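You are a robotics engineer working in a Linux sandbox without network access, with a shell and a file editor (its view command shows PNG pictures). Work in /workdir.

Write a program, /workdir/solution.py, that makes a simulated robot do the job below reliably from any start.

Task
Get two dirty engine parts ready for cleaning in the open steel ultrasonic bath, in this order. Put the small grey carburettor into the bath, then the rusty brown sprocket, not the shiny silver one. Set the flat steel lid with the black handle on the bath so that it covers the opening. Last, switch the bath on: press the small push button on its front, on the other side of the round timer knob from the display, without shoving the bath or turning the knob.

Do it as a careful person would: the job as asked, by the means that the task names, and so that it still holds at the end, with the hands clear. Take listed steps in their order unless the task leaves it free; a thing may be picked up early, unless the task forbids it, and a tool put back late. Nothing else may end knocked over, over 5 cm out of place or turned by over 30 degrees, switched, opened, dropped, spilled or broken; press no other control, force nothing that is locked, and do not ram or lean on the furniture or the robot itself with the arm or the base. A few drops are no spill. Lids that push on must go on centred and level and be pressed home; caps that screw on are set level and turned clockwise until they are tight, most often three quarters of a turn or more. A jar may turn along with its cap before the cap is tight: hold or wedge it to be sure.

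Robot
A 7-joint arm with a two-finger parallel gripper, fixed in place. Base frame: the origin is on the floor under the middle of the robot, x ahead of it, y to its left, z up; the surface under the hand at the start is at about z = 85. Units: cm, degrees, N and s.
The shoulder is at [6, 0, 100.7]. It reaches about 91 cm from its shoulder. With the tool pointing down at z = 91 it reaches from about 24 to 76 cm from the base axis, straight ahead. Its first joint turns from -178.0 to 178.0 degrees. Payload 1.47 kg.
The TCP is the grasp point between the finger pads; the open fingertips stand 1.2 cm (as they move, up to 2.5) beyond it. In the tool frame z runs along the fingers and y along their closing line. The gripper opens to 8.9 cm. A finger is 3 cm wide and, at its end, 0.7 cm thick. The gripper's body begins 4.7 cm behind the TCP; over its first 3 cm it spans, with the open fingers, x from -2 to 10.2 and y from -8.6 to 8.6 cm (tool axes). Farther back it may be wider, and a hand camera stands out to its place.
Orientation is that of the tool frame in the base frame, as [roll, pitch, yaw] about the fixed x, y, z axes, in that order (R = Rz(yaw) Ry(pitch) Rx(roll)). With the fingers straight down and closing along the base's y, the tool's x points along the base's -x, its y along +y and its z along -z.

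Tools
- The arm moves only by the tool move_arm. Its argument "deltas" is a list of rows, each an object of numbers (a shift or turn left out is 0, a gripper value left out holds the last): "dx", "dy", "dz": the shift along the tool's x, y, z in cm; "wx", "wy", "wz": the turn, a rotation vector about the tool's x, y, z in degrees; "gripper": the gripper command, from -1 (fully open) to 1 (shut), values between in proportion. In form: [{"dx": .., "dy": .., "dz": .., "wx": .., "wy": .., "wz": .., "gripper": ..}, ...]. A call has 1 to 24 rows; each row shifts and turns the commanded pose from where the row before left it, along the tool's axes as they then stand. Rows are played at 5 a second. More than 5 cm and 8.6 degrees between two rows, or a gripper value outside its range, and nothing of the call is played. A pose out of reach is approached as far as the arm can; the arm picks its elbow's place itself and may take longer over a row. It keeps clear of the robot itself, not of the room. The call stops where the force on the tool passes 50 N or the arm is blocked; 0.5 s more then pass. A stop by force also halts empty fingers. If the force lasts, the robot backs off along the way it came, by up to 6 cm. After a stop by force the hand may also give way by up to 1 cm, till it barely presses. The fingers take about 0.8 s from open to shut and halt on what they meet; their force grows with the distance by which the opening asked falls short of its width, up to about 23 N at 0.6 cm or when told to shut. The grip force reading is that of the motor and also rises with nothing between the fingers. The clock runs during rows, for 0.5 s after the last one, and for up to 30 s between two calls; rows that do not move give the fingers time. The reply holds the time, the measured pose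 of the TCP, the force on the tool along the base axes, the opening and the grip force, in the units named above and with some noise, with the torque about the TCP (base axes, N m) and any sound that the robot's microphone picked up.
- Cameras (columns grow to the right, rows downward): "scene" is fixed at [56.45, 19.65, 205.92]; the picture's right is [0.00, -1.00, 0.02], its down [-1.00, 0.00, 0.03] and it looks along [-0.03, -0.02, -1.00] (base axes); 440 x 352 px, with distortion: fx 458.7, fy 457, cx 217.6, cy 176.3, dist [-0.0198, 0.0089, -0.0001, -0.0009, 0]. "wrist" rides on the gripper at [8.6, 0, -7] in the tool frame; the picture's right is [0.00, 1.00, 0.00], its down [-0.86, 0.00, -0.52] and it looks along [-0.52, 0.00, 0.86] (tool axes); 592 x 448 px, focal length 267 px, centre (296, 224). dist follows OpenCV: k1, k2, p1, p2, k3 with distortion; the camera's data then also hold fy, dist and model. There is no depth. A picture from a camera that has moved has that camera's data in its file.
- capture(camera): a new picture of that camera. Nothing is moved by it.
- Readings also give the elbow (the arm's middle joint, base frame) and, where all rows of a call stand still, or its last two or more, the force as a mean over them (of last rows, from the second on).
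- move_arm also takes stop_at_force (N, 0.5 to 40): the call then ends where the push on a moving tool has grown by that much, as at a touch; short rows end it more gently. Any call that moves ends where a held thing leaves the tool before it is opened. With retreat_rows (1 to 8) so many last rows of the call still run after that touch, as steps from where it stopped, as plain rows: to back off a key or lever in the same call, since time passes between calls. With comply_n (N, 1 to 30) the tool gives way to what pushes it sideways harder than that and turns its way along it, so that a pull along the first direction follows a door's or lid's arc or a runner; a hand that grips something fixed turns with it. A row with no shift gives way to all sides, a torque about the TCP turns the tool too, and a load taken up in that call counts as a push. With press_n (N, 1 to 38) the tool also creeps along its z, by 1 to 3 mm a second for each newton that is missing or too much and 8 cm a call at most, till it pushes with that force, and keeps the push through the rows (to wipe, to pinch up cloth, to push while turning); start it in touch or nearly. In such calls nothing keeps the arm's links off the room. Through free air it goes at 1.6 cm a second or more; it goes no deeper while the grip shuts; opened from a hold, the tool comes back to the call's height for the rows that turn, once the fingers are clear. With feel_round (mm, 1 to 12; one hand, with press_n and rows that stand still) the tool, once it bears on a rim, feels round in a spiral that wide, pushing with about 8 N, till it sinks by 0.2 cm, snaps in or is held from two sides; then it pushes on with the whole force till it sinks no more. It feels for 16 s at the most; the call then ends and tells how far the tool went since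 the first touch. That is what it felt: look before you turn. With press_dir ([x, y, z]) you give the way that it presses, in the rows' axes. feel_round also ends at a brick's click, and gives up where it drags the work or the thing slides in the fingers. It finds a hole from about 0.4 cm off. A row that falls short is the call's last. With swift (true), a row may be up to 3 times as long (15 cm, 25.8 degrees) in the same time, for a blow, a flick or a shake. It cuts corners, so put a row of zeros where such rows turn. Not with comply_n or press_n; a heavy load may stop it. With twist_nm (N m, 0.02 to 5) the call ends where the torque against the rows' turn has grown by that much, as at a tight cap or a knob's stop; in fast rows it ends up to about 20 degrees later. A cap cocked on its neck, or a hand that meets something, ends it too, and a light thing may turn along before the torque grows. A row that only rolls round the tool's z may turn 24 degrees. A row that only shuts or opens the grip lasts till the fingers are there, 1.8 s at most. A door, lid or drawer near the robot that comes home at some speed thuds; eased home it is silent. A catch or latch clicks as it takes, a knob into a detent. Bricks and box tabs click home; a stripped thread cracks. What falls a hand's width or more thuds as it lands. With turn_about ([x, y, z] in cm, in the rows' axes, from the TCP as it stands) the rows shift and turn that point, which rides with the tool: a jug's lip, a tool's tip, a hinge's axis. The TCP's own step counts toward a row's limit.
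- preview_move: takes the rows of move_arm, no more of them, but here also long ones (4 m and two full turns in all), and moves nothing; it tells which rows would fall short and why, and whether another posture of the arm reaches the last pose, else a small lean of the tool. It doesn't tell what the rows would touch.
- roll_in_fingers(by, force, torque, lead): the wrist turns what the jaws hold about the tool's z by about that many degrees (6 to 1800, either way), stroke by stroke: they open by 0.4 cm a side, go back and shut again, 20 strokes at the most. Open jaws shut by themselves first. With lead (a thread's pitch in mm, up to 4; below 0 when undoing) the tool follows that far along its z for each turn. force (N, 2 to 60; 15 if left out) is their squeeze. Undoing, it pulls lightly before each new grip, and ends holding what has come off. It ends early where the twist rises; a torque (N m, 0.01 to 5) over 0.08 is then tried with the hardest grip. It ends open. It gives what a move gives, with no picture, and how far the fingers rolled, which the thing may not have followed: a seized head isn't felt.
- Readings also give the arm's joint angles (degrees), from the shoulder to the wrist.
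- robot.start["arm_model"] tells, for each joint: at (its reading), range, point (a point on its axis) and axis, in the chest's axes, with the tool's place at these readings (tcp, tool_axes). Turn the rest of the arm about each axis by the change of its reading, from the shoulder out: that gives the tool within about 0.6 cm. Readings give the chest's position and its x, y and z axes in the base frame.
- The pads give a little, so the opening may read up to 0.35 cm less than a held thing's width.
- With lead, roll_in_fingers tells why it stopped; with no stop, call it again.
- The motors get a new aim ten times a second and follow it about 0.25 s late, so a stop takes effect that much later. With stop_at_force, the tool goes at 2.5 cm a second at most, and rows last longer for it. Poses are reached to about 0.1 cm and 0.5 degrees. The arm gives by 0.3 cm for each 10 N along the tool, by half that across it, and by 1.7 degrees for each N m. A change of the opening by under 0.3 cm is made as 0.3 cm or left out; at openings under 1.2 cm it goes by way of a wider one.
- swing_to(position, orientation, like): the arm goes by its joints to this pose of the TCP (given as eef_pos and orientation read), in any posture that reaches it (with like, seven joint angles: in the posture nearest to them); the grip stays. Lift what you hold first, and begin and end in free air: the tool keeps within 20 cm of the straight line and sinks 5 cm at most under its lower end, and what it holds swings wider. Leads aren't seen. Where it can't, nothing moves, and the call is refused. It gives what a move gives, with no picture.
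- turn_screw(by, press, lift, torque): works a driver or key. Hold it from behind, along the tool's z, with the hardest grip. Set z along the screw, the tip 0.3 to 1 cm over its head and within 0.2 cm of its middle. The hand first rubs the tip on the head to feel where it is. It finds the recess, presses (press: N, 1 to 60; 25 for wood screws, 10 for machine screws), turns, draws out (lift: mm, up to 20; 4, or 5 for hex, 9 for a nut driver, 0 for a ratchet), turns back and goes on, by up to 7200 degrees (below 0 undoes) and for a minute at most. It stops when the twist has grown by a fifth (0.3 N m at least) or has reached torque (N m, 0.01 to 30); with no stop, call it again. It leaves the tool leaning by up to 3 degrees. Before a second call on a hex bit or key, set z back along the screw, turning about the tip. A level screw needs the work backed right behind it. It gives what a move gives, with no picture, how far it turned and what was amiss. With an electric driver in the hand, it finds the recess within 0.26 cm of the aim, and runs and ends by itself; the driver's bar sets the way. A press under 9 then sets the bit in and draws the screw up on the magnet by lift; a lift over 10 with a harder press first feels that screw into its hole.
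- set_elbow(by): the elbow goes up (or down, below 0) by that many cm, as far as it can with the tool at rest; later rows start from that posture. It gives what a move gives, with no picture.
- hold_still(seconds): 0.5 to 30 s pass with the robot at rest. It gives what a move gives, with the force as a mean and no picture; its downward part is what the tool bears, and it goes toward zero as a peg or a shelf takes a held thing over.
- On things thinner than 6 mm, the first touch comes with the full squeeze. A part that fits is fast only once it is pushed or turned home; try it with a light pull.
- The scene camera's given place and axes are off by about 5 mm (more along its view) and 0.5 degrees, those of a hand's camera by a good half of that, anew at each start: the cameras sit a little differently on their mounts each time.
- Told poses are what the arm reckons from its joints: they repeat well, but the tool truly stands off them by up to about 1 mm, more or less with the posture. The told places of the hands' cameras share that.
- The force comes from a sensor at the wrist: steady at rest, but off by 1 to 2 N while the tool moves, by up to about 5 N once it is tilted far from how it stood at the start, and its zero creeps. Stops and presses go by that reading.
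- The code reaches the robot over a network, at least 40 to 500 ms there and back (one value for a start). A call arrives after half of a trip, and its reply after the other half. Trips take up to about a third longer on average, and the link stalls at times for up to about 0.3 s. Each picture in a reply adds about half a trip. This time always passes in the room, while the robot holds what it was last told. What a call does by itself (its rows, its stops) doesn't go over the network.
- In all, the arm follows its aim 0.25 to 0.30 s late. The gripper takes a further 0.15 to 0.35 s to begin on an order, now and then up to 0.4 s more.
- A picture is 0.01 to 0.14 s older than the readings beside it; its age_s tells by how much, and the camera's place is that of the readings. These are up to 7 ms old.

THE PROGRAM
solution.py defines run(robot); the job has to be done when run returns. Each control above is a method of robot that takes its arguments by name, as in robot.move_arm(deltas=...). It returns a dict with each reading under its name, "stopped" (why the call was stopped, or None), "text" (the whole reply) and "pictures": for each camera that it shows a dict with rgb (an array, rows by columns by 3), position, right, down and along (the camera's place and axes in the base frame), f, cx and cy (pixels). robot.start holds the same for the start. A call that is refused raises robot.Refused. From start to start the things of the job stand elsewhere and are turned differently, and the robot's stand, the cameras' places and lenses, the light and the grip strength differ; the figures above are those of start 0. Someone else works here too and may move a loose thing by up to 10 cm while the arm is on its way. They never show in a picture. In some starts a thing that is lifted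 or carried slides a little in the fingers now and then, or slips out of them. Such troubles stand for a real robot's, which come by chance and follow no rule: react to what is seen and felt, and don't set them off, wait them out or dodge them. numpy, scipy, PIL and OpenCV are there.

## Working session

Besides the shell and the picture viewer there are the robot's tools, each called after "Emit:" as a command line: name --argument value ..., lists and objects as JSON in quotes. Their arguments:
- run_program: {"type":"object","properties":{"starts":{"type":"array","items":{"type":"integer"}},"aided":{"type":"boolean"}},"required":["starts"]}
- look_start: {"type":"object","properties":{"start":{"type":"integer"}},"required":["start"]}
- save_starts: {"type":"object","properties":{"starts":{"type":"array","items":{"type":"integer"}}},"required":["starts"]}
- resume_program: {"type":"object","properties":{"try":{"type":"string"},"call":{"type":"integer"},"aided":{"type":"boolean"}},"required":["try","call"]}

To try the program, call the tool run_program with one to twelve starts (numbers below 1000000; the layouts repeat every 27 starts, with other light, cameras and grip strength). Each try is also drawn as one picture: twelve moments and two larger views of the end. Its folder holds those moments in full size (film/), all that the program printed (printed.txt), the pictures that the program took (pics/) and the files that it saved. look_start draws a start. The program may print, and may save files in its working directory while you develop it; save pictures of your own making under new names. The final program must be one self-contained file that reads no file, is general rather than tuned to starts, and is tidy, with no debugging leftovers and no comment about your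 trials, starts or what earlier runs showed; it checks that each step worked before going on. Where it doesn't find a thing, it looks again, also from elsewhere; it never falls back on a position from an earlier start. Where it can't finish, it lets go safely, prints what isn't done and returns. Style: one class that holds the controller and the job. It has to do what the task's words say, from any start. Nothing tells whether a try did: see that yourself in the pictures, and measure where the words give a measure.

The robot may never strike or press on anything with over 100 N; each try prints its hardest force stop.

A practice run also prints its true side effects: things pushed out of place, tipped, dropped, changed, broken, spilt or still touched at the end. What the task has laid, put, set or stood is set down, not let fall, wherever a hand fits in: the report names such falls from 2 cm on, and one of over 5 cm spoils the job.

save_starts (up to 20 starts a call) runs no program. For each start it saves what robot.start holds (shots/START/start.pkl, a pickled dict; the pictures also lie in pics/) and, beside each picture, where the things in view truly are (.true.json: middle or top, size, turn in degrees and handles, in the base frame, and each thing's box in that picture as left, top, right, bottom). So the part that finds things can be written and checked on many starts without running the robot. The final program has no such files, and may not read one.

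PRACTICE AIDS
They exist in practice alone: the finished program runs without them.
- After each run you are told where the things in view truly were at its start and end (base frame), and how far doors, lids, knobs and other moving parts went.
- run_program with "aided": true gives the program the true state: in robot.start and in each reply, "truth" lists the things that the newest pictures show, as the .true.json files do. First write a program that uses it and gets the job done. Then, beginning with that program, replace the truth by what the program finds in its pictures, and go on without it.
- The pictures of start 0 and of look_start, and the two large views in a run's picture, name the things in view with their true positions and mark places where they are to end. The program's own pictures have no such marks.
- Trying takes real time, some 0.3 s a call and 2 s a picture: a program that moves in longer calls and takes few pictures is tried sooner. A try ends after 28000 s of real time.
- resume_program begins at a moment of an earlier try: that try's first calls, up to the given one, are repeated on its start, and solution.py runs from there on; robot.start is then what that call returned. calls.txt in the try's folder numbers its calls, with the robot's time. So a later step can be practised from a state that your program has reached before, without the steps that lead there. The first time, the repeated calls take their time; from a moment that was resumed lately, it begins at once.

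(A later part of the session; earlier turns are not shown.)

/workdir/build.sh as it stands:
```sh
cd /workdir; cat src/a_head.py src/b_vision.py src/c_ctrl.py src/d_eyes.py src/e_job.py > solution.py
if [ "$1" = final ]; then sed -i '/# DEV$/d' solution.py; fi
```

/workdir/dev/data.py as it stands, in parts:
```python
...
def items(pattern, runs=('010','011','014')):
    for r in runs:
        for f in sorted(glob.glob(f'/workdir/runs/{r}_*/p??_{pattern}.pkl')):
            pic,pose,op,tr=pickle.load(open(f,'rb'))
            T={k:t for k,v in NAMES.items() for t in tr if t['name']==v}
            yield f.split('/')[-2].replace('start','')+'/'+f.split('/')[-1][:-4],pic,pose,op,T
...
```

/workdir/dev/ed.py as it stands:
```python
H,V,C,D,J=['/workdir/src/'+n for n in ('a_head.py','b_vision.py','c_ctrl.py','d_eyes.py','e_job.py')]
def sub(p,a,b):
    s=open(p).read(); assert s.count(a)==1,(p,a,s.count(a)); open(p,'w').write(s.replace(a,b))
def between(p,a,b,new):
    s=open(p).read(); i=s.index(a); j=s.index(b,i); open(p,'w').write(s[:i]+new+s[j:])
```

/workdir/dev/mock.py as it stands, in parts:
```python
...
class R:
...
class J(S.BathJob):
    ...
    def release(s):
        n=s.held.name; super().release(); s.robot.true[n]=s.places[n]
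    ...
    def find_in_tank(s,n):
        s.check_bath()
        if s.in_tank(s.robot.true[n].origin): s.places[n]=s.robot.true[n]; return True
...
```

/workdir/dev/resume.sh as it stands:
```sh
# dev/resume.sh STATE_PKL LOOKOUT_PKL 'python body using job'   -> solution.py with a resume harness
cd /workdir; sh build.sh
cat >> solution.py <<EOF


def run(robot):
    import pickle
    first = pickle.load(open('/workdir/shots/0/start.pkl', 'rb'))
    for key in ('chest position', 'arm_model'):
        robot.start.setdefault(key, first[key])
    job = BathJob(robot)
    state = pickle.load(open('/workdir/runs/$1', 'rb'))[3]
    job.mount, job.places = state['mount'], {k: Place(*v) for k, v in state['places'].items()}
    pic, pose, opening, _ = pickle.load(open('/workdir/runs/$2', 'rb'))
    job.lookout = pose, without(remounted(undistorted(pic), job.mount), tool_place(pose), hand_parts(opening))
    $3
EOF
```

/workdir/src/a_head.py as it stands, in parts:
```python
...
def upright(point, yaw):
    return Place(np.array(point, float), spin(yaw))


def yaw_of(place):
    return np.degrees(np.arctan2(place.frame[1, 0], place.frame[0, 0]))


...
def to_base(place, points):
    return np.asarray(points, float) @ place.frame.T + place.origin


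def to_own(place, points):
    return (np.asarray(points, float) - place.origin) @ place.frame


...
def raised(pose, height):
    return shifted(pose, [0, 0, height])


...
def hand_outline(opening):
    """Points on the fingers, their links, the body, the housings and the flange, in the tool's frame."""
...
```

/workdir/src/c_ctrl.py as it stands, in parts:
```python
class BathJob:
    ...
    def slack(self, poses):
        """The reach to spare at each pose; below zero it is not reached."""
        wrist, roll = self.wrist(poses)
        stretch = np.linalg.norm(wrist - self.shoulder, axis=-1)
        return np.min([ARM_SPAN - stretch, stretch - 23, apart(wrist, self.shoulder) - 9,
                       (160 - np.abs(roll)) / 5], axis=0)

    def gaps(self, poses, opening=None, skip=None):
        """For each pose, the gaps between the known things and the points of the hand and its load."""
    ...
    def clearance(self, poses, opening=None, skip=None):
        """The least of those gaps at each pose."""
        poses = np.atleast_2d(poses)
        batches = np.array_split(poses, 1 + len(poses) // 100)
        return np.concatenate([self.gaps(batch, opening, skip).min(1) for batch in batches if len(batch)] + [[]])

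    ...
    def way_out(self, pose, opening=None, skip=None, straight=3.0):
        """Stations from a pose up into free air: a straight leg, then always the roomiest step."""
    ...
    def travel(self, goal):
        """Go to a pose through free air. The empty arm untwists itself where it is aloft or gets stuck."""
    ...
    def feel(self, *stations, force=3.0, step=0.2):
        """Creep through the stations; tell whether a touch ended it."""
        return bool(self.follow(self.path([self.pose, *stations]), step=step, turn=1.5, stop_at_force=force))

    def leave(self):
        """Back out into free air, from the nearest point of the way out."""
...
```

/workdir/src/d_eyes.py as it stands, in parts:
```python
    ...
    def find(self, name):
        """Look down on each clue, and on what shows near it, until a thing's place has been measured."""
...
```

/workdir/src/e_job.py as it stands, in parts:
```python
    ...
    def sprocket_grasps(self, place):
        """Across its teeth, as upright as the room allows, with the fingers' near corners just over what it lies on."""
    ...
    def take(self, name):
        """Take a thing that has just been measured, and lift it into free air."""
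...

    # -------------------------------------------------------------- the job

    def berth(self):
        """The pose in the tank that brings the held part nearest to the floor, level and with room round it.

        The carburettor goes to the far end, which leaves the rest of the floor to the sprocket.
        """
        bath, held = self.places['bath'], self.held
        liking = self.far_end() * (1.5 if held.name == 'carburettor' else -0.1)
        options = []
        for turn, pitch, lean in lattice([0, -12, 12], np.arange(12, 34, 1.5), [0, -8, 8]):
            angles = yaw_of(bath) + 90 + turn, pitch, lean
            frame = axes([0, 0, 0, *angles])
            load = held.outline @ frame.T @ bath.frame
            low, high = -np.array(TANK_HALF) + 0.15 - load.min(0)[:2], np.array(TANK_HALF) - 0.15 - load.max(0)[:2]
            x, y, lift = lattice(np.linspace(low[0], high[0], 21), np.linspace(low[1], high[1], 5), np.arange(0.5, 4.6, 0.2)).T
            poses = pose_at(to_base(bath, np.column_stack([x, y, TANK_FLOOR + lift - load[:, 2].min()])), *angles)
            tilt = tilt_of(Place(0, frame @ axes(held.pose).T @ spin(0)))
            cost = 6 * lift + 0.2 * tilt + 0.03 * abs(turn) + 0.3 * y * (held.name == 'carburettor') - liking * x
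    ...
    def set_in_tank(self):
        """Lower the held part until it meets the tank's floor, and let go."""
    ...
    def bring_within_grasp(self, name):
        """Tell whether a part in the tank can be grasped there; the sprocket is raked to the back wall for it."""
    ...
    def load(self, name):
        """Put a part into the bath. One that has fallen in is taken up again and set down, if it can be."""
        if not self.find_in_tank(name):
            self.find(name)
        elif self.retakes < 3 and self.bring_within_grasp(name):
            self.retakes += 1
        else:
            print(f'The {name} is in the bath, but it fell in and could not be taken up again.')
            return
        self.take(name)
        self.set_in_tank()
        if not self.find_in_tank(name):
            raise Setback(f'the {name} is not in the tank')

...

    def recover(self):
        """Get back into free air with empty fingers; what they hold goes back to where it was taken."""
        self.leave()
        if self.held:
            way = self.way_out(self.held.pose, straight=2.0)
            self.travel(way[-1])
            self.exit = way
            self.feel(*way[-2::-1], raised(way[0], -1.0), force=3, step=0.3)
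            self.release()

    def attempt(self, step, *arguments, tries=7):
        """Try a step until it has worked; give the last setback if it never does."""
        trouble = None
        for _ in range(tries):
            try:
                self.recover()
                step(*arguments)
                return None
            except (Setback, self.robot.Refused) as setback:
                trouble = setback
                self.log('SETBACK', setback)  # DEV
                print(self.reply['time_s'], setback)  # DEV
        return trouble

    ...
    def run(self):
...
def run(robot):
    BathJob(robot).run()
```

```bash
cd /workdir/dev; cat > t18.py <<'E'
from mock import *
def bw(j,name):
    b=j.places['bath']; print({k:to_own(b,v.origin).round(1) for k,v in j.places.items()}, yaw_of(j.places['carburettor'])-yaw_of(b), j.held)
    for x in (-2.25,-1.5,0,1.5,2.25):
        pl=upright(to_base(b,[x,2.95,6]),0)
        G=list(j.sprocket_grasps(pl)); P=np.array([g.pose for g in G])
        s=j.slack(P); c=j.clearance(P,7.4,skip='sprocket'); k=np.argmax(np.minimum(s,c)); 
        g=j.gaps(P[k],7.4,'sprocket')[0]
        print('  ',x,P[k,3:].round(0)-[round(yaw_of(b))+90,0,0],s[k].round(2),c[k].round(2),np.vstack([hand_outline(7.4),[0,0,0]])[g.argmin()].round(1))
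    return False
J.bring_within_grasp=bw
for n in (6,14):
    r=R(n,6); j=J(r); j.lines=[]; r.job=j; j.run()
E
OPENBLAS_NUM_THREADS=1 python t18.py
```

```text
{'lid': array([-24.3, -30. ,   0. ]), 'carburettor': array([-5.9, -1.1, 10.1]), 'bath': array([0., 0., 0.]), 'sprocket': array([4.1, 2.8, 6. ])} 95.1722596019021 None
   -2.25 [ 0. 23.  0.] -0.07 -0.11 [-0.7 -6.2 -3.8]
   -1.5 [-4. 23.  0.] -0.04 -0.21 [-1.6 -5.  -2.5]
   0 [-4. 23.  0.] 0.23 -0.18 [ 1.6 -4.4  1.7]
   1.5 [ 4. 20.  0.] 0.27 0.03 [-0.7 -7.4 -5.2]
   2.25 [-4. 21.  0.] 0.38 0.01 [ -5.4   1.5 -12. ]
The sprocket is in the bath, but it fell in and could not be taken up again.
{'lid': array([-20.6, -28. ,   0. ]), 'carburettor': array([ 5.2, -0.6,  9.8]), 'bath': array([0., 0., 0.]), 'sprocket': array([-6. ,  2.7,  6. ])} -62.99999999999998 None
   -2.25 [ 4. 17.  0.] 0.22 -0.14 [-1.6  5.  -2.5]
   -1.5 [-8. 17.  0.] 0.87 -0.21 [-0.7  7.  -4.8]
   0 [ 0. 17.  0.] 0.16 -0.26 [-1.6  5.  -0.8]
   1.5 [ 0. 21.  0.] 1.87 0.1 [-2.3  2.  -4.8]
   2.25 [-4. 19.  0.] 1.38 -0.01 [-2.3  2.  -4.8]
The sprocket is in the bath, but it fell in and could not be taken up again.
```

```bash
cd /workdir/dev && python - <<'E'
from ed import *
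sub(J,"np.arange(12, 34, 1.5), [0, -8, 8]):","np.arange(12, 34, 1.5), [0, -7, 7, -14, 14]):")
E
cd ..; sh build.sh; export OPENBLAS_NUM_THREADS=1; python dev/mock.py 6 | sed -E 's/\|gl.*//; s/\|fall-0.1//; s/ n[0-9]+//g' | cut -c1-220
```

```text
0 14s 136 [3.5 2.8]|gc w2.8 p12 h5.1|x-6.8 y-1.0 p14 l7 c0.50/0.91|rake-1.3,0.2 p12|gs w6.1 p17 h0.5|x2.3 y2.8 p16 l0 c0.15/0.15
1 12s 129 [4.9 1.6]|gc w2.8 p12 h5.1|x-5.3 y-1.1 p12 l7 c0.50/1.27|rake-2.7,1.4 p14|gs w6.1 p18 h0.5|x2.3 y2.8 p18 l0 c0.15/0.15
2 12s 147 [ 3.7 -0.5]|gc w2.8 p12 h4.9|x-6.8 y-0.9 p14 l7 c0.49/0.90|rake-2.2,1.5 p16|rake-0.0,1.4 p16|gs w6.1 p19 h0.5|x2.3 y1.4 p14 l0 c0.37/0.67|fall0.1
3 11s 135 [0.8 0.5]|gc w2.9 p12 h4.9|x-6.5 y-0.9 p12 l7 c0.50/0.87|rake0.7,1.4 p16|gs w6.1 p19 h0.5|x2.3 y1.4 p15 l0 c0.46/0.67
4 12s 145 [-0.8 -1.5]|gc w2.8 p12 h5.1|x6.7 y-0.9 p15 l-7 c0.44/0.89|rake-1.4,2.2 p12|rake0.0,2.2 p12|gs w6.1 p17 h0.5|x-2.3 y2.8 p16 l0 c0.15/0.15
5 6s 81 [ 3.9 -2.4]|gc w2.8 p16 h4.9|x-6.5 y-0.9 p18 l7 c0.50/0.88|not be taken up again.
6 20s 214 [4.1 2.8]|gc w2.8 p16 h4.9|x-6.7 y-0.9 p18 l7 c0.50/0.89|rake-1.8,0.1 p19|gs w6.1 p19 h0.5|x2.3 y2.8 p20 l0 c0.05/0.15|fall3.1|the sprocket did not get down into the tank||gs w6.1 p22 h2.6|x2.3 y2.8 p20 l0 c0.0
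7 10s 145 [ 5.3 -0.7]|gc w2.8 p12 h4.9|x-6.8 y-1.0 p15 l7 c0.49/0.91|rake-3.0,2.3 p13|rake0.0,1.4 p13|gs w6.1 p17 h0.5|x2.3 y2.8 p16 l0 c0.15/0.15
8 10s 154 [ 2.8 -2. ]|gc w2.8 p12 h4.9|x-6.7 y-0.9 p12 l7 c0.48/0.90|rake-0.5,2.4 p12|rake0.0,2.4 p12|gs w6.1 p18 h0.5|x2.3 y2.8 p18 l0 c0.15/0.15
9 9s 127 [1.2 0.2]|gc w2.8 p12 h5.1|x-6.9 y-1.1 p12 l14 c0.48/0.92|rake1.1,2.2 p13|gs w6.1 p18 h0.5|x3.0 y1.4 p15 l-7 c0.43/0.67
10 10s 126 [2.7 1.9]|gc w2.8 p12 h4.9|x-6.8 y-1.0 p15 l7 c0.49/0.91|rake-2.0,1.0 p12|gs w6.1 p17 h0.5|x2.3 y2.8 p16 l0 c0.15/0.15
11 5s 77 [5.1 0.4]|gc w2.8 p18 h4.9|x-6.6 y-0.9 p20 l7 c0.41/0.89|not be taken up again.
12 8s 127 [4.2 1. ]|gc w2.8 p12 h5.1|x-6.9 y-1.1 p12 l14 c0.48/0.92|rake-2.0,1.5 p16|gs w6.1 p18 h0.5|x2.3 y1.4 p14 l0 c0.33/0.56|fall0.1
13 9s 128 [2.7 1.6]|gc w2.8 p12 h5.1|x-5.3 y-1.1 p14 l7 c0.50/1.13|rake-0.5,1.4 p14|gs w6.1 p18 h0.5|x2.3 y2.8 p18 l0 c0.15/0.15
14 6s 73 [-6.   2.7]|gc w2.8 p18 h6.2|x5.6 y-0.8 p18 l0 c0.50/0.99|not be taken up again.
15 4s 78 [5.3 0.8]|gc w2.8 p18 h4.9|x-6.9 y-1.1 p18 l14 c0.50/0.92|not be taken up again.
16 5s 77 [ 2.2 -0.4]|gc w2.9 p22 h4.9|x-6.9 y-1.1 p20 l14 c0.50/0.92|not be taken up again.
17 9s 135 [5.2 1.4]|gc w2.8 p12 h5.1|x-6.9 y-1.1 p12 l14 c0.43/0.92|rake-3.0,1.6 p13|gs w6.1 p18 h0.5|x2.3 y2.8 p18 l0 c0.15/0.15
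18 5s 77 [-2.3 -2.4]|gc w2.8 p12 h5.1|x5.8 y-0.9 p12 l-7 c0.50/1.04|not be taken up again.
19 3s 77 [ 1.  -2.2]|gc w2.9 p12 h4.9|x-6.5 y-0.9 p12 l7 c0.50/0.87|not be taken up again.
20 6s 148 [ 2.3 -0.9]|gc w2.8 p12 h5.1|x-5.3 y-1.1 p12 l7 c0.50/1.27|rake-0.1,1.4 p16|rake0.0,1.4 p16|gs w6.1 p18 h0.5|x2.3 y1.4 p15 l0 c0.38/0.67
21 6s 148 [ 0.7 -1.9]|gc w2.9 p12 h4.9|x-6.5 y-0.9 p12 l7 c0.50/0.87|rake1.5,2.2 p13|rake0.0,2.0 p14|gs w6.1 p19 h0.5|x2.3 y1.4 p14 l0 c0.37/0.67|fall0.1
22 8s 130 [4.5 2.5]|gc w2.8 p12 h5.1|x-6.9 y-1.1 p12 l14 c0.48/0.92|rake-2.3,0.4 p18|gs w6.1 p19 h0.5|x2.3 y2.8 p18 l0 c0.15/0.15
23 9s 123 [-2.4  2.2]|gc w2.8 p12 h5.1|x5.8 y-0.9 p12 l-7 c0.50/1.04|gs w6.1 p18 h0.5|x-3.0 y1.4 p15 l7 c0.43/0.53
24 15s 176 [1.1 1.8]|gc w2.8 p14 h4.9|x-6.8 y-0.9 p15 l7 c0.48/0.90|rake0.4,0.3 p20|gs w6.1 p18 h0.5|x2.3 y2.8 p21 l0 c0.15/0.15|fall3.2|the sprocket did not get down into the tank||gs w6.1 p19 h0.4
25 9s 119 [1.2 2.8]|gc w2.8 p12 h4.9|x-6.6 y-0.9 p12 l7 c0.50/0.89|gs w6.1 p18 h0.5|x2.3 y2.8 p18 l0 c0.15/0.15
26 6s 79 [ 0.9 -2.6]|gc w2.8 p15 h4.9|x-6.7 y-0.9 p16 l7 c0.50/0.90|not be taken up again.
```

```bash
cd /workdir/dev && python - <<'E'
from ed import *
between(J,'    def recover(self):','    def attempt(','''    def recover(self):
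        """Get back into free air with empty fingers."""
        self.leave()
        if self.held:
            self.put_back()

''')
sub(J,'''    # -------------------------------------------------------------- the job
''','''    def put_back(self):
        """Set the held thing down where it was taken."""
        way = self.way_out(self.held.pose, straight=2.0)
        self.travel(way[-1])
        self.exit = way
        self.feel(*way[-2::-1], raised(way[0], -1.0), force=3, step=0.25)
        self.release()

    # -------------------------------------------------------------- the job
''')
between(J,'        if not self.find_in_tank(name):\n            self.find(name)','        if not self.find_in_tank(name):\n            raise','''        fallen = self.find_in_tank(name)
        if not fallen:
            self.find(name)
        elif self.retakes < 4 and self.bring_within_grasp(name):
            self.retakes += 1
        else:
            print(f'The {name} is in the bath, but it fell in and could not be taken up again.')
            return
        self.take(name)
        if fallen and name == 'sprocket':
            self.put_back()
        else:
            self.set_in_tank()
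''')
E
cd ..; sh dev/resume.sh 024_start7/p11_look_from_check_bath.pkl 024_start7/p07_look_from_close_in.pkl "print(job.attempt(job.load, 'sprocket', tries=2))"
```

```text
(no output)
```

Emit:
resume_program --try "024_start7" --call 39

```text
start 7: the program ran to its end; ended at 204 s after 37 calls; force stops 0; side effects: old sprocket was dropped, not set down; worn drive sprocket was let fall 13 cm into its place; picture: runs/027_start7/film.png
truly, at the start (base frame, cm): carburettor middle [53.6, -1.9, 89.3], turned 14.0 degrees; ultrasonic bath middle [77.2, 6.0, 94.0], turned -90.0 degrees; worn drive sprocket middle [47.1, 9.5, 85.3], turned -63.0 degrees; bath lid middle [51.2, 34.6, 86.6], turned -60.0 degrees
truly, at the end (base frame, cm): ultrasonic bath middle [77.2, 6.0, 94.0], turned -90.0 degrees; bath lid middle [51.2, 34.6, 86.6], turned -60.0 degrees; ultrasonic bath cord middle [87.6, 24.8, 88.9]; sponge middle [73.9, -19.0, 86.6]; ultrasonic bath plug middle [93.8, 27.0, 99.0], turned -90.0 degrees; parts bin middle [85.5, -23.5, 91.2], turned 0.0 degrees; nut middle [84.0, -24.0, 85.8], turned -44.0 degrees; 10 mm socket middle [78.5, 36.5, 86.3], turned 80.0 degrees; 17 mm socket middle [72.2, 38.5, 86.3], turned -161.0 degrees; new drive sprocket middle [87.0, 39.0, 85.3], turned -90.0 degrees; microfibre cloth middle [57.8, -24.0, 85.3], its own corners [[46.4, -12.2, 85.3], [45.9, -34.6, 85.3], [68.5, -35.3, 85.5], [69.0, -12.9, 85.4]], 100% lying open; 14 mm socket middle [79.5, 41.5, 86.3], turned 148.0 degrees; 12 mm socket middle [71.2, 44.5, 86.3], turned 114.0 degrees; hardened old O-ring middle [77.0, 47.0, 85.2], turned -90.0 degrees
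150.7 the sprocket slipped out of the fingers
203.8 the fingers met something on their way to the sprocket
the fingers met something on their way to the sprocket
```

```bash
cd /workdir && grep -v "^grasp" runs/027_start7/log.txt | cut -c1-200
```

```text
pic 1 look_from_check_bath
tank sprocket [(0.49, [78.0, 6.5, 91.0])]
IN TANK sprocket 0.85 [77.85  6.35 91.  ] [-0.29  0.76  6.  ] 0.0
rake [-0.29  0.76  6.6 ] [1.5  2.95 6.  ] [ 1.  -0.1  0. ] [1.79 2.19 0.  ] [78.72  5.35 94.31  0.04 13.    0.  ] 0.12
opening 0.0 0.0 14.6 [0.2, 0.1, -0.4] [ 70.93   5.55 117.46   4.8   19.6    0.2 ]
play [ 77.72   5.35 108.81   0.04  22.     0.  ] -> [ 77.8    5.37 108.87   0.    22.2   -0.1 ] [0.2, 0.0, -0.3] 0.0 [ 1. 36.  6. 55. -6. 68.  7.]   106.7
play [ 78.54   5.35 101.84   0.04  16.     0.  ] -> [ 78.5    5.3  101.87  -0.1   16.1    0.1 ] [-0.1, 0.1, -0.2] 0.0 [ 1. 43.  6. 52. -6. 69.  7.]   110.6
play [78.72  5.35 95.31  0.04 13.    0.  ] -> [78.66  5.33 95.22 -0.2  12.9   0.1 ] [0.0, 0.0, 0.4] 0.0 [ 1. 47.  6. 55. -6. 65.  7.]   114.3
play [78.72  5.35 93.51  0.04 13.    0.  ] -> [78.67  5.34 94.53  0.3  12.4   0.1 ] [3.0, 0.2, 0.6] 0.0 [ 1. 47.  6. 55. -6. 65.  6.] stopped in row 9: the force on the tool changed by as much a  116.
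play [80.86  3.55 94.53  0.3  12.4   0.1 ] -> [80.94  3.7  94.2   0.4  13.2   0.2 ] [-2.0, 1.0, 6.4] 0.0 [ 1. 55.  6. 42. -6. 70.  4.]   119.9
play [ 77.91   3.56 109.31   0.04  22.     0.  ] -> [ 78.     3.55 108.78   0.    21.6   -0.3 ] [0.1, -0.2, -0.5] 0.0 [ 0. 37.  6. 53. -6. 69.  5.]   123.4
play [ 70.97   5.53 117.49   4.6   19.7    0.3 ] -> [ 71.02   5.5  117.45   4.4   19.8    0.2 ] [0.1, -0.1, -0.6] 0.0 [ 0. 25.  7. 56. -4. 79.  2.]   125.3
opening 8.9 8.88 0.0 [0.0, 0.1, -0.4] [ 71.01   5.52 117.47   4.4   19.8    0.2 ]
pic 2 look_from_check_bath
tank sprocket [(0.49, [79.5, 5.0, 91.0])]
IN TANK sprocket 0.85 [79.58  5.15 91.  ] [0.92 2.47 6.  ] 0.0
opening 7.4 7.4 0.1 [0.1, 0.1, -0.6] [ 71.01   5.53 117.47   4.4   19.8    0.2 ]
play [ 76.96   4.15 109.09   0.06  21.    -2.5 ] -> [ 76.95   4.14 109.12   0.4   21.    -2.2 ] [0.0, 0.2, -0.1] 7.4 [ 2. 35.  5. 56. -7. 69.  6.]   131.3
play [ 77.26   4.15 103.7    0.06  15.    -2.5 ] -> [ 77.18   4.2  103.65   0.    15.    -2.7 ] [-0.1, 0.2, -0.3] 7.4 [ 2. 41.  4. 52. -7. 72.  7.]   136.4
play [78.99  4.18 98.51  0.06 15.   -2.5 ] -> [78.91  4.17 98.42  0.   15.   -2.6 ] [-0.1, -0.1, -0.4] 7.4 [ 2. 45.  4. 54. -7. 67.  7.]   141.4
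play [79.96  5.15 93.59  0.06 18.    0.  ] -> [79.91  5.14 93.79  0.2  17.9   0.1 ] [0.0, 0.0, 1.5] 7.4 [ 1. 45.  5. 63. -6. 55.  7.] stopped in row 21: the force on the tool changed by as much   146.
opening 4.7 5.8 19.9 [-0.2, -0.3, 1.6] [79.92  5.1  93.89  0.2  17.9   0.1 ]
play [ 76.92   5.1  109.39   0.2   20.9    0.1 ] -> [ 76.93   5.05 106.03   0.2   16.9    0.  ] [0.2, 0.2, -0.6] 4.72 [ 2. 38.  6. 53. -5. 72.  6.] stopped in row 11: the held thing left the tool; the
SETBACK the sprocket slipped out of the fingers
play [ 76.92   5.1  109.39   0.2   20.9    0.1 ] -> [ 76.93   5.1  109.34   0.2   20.9    0.2 ] [0.1, 0.0, -0.4] 4.72 [ 1. 35.  6. 55. -5. 69.  6.]   152.6
play [ 70.97   5.53 117.49   4.6   19.7    0.3 ] -> [ 70.99   5.54 117.49   4.6   19.8    0.2 ] [-0.2, 0.1, -0.4] 4.72 [ 0. 25.  7. 56. -3. 80.  2.]   154.5
opening 8.9 8.83 0.0 [-0.1, 0.1, -0.3] [ 70.99   5.54 117.53   4.6   19.8    0.2 ]
pic 3 look_from_check_bath
tank sprocket [(0.49, [76.5, 7.0, 91.0])]
IN TANK sprocket 0.84 [76.8   6.85 91.  ] [-0.78 -0.3   6.  ] 0.0
rake [-0.78 -0.3   6.6 ] [1.5  2.95 6.  ] [1.  0.9 0. ] [2.28 2.25 0.  ] [78.71  5.85 94.3   0.05 12.    0.  ] 0.12
opening 0.0 0.0 15.6 [-0.1, 0.1, -0.2] [ 70.99   5.54 117.52   4.5   19.8    0.2 ]
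play [ 77.21   5.85 108.8    0.05  21.     2.5 ] -> [ 77.22   5.83 108.81   0.1   21.     2.5 ] [0.2, -0.2, -0.2] 0.0 [ 1. 35.  6. 55. -3. 68.  5.]   162.3
play [ 78.06   5.85 101.76   0.05  15.     2.5 ] -> [ 78.03   5.86 101.73   0.1   14.8    2.7 ] [-0.2, 0.0, -0.4] 0.0 [ 1. 43.  6. 52. -3. 71.  5.]   166.2
play [78.71  5.85 95.3   0.05 12.    0.  ] -> [78.76  5.85 95.33  0.2  12.   -0.1 ] [0.2, 0.0, 0.4] 0.0 [ 3. 48.  4. 52. -5. 68.  6.]   169.9
play [78.71  5.85 93.5   0.05 12.    0.  ] -> [78.72  5.88 94.24  0.2  12.2  -0.1 ] [0.1, 0.0, 0.9] 0.0 [ 3. 48.  4. 55. -5. 66.  7.] stopped in row 14: the force on the tool changed by as much   173.
play [80.97  3.6  94.24  0.2  12.2  -0.1 ] -> [80.9   3.69 94.17  0.1  12.5   0.1 ] [-1.4, 1.3, 5.5] 0.0 [ 1. 57.  4. 39. -4. 72.  4.]   176.8
play [ 78.96   3.57 109.3    0.05  25.     0.  ] -> [ 79.1    3.44 108.77  -0.1   24.4   -0.3 ] [-0.1, 0.0, -0.3] 0.0 [ 1. 37.  4. 54. -5. 65.  5.]   180.3
play [ 70.97   5.53 117.49   4.6   19.7    0.3 ] -> [ 70.92   5.52 117.37   4.5   20.     0.6 ] [-0.1, -0.3, -0.4] 0.0 [ 1. 24.  6. 57. -2. 78.  1.]   182.4
opening 8.9 8.88 0.1 [-0.2, 0.0, -0.3] [ 70.93   5.5  117.41   4.5   20.     0.6 ]
pic 4 look_from_check_bath
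tank sprocket [(0.49, [79.0, 4.5, 91.0])]
IN TANK sprocket 0.83 [78.93  4.65 91.  ] [1.41 1.84 6.  ] 0.0
opening 7.4 7.4 0.0 [-0.2, 0.0, -0.4] [ 70.93   5.5  117.41   4.5   20.     0.6 ]
play [ 76.96   4.15 109.09   0.04  21.    -2.5 ] -> [ 77.01   4.12 109.14   0.2   20.9   -2.6 ] [-0.1, -0.2, -0.1] 7.4 [ 3. 35.  3. 55. -7. 70.  7.]   188.6
play [ 77.25   4.15 103.73   0.04  15.    -2.5 ] -> [ 77.17   4.14 103.63   0.1   15.2   -2.4 ] [-0.1, 0.1, -0.3] 7.4 [ 3. 40.  3. 53. -6. 72.  6.]   193.7
play [78.97  4.16 98.56  0.04 15.   -2.5 ] -> [78.88  4.19 98.54  0.2  14.6  -2.8 ] [-0.1, 0.2, -0.5] 7.4 [ 3. 45.  3. 53. -6. 68.  7.]   198.8
play [79.96  4.65 93.59  0.04 18.    0.  ] -> [79.95  4.6  93.98 -0.3  18.2   0.1 ] [0.1, 0.1, 1.5] 7.4 [ 2. 44.  4. 63. -5. 54.  6.] stopped in row 21: the force on the tool changed by as much   203.
SETBACK the fingers met something on their way to the sprocket
```

```bash
cd /workdir && grep -n capture runs/027_start7/calls.txt | tail -5; sh dev/resume.sh 027_start7/p04_look_from_check_bath.pkl 024_start7/p07_look_from_close_in.pkl "job.find_in_tank('sprocket'); b=job.places['bath']
    for pitch, y in ((18, 2.3), (20, 2.7), (17, 2.7)):
        pose = pose_at(to_base(b, [1.4, y, 6.15]), yaw_of(b)+90, pitch, 0, (-1.55, 0, fingertip(6.1)))
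        way = job.way_out(pose, 7.4, 'sprocket', 2.0); job.set_opening(7.4); job.travel(way[-1]); job.exit = way
        job.go(*way[-2:0:-1], step=1)
        for dz in (1.0, 0.6, 0.3, 0.15, 0, -0.15, -0.3, -0.45):
            job.go(raised(pose, dz), step=0.3); f = robot.hold_still(seconds=0.5); print(pitch, dz, round(job.pose[2]-pose[2],2), f['wrist_force'], f['wrist_torque'], job.clearance(job.pose, skip='sprocket').round(2))
            if np.linalg.norm(f['wrist_force']) > 8: break
        job.leave()"
```

```text
32:32 82.2 s capture
40:40 100.6 s capture
50:50 127.3 s capture
61:61 156.1 s capture
71:71 184.4 s capture
```

```bash
cd /workdir; wc -l src/*.py; ls
```

```text
  289 src/a_head.py
  325 src/b_vision.py
  272 src/c_ctrl.py
  179 src/d_eyes.py
  355 src/e_job.py
 1420 total
build.sh
dev
pics
runs
shots
solution.py
src
src_old
start0
```

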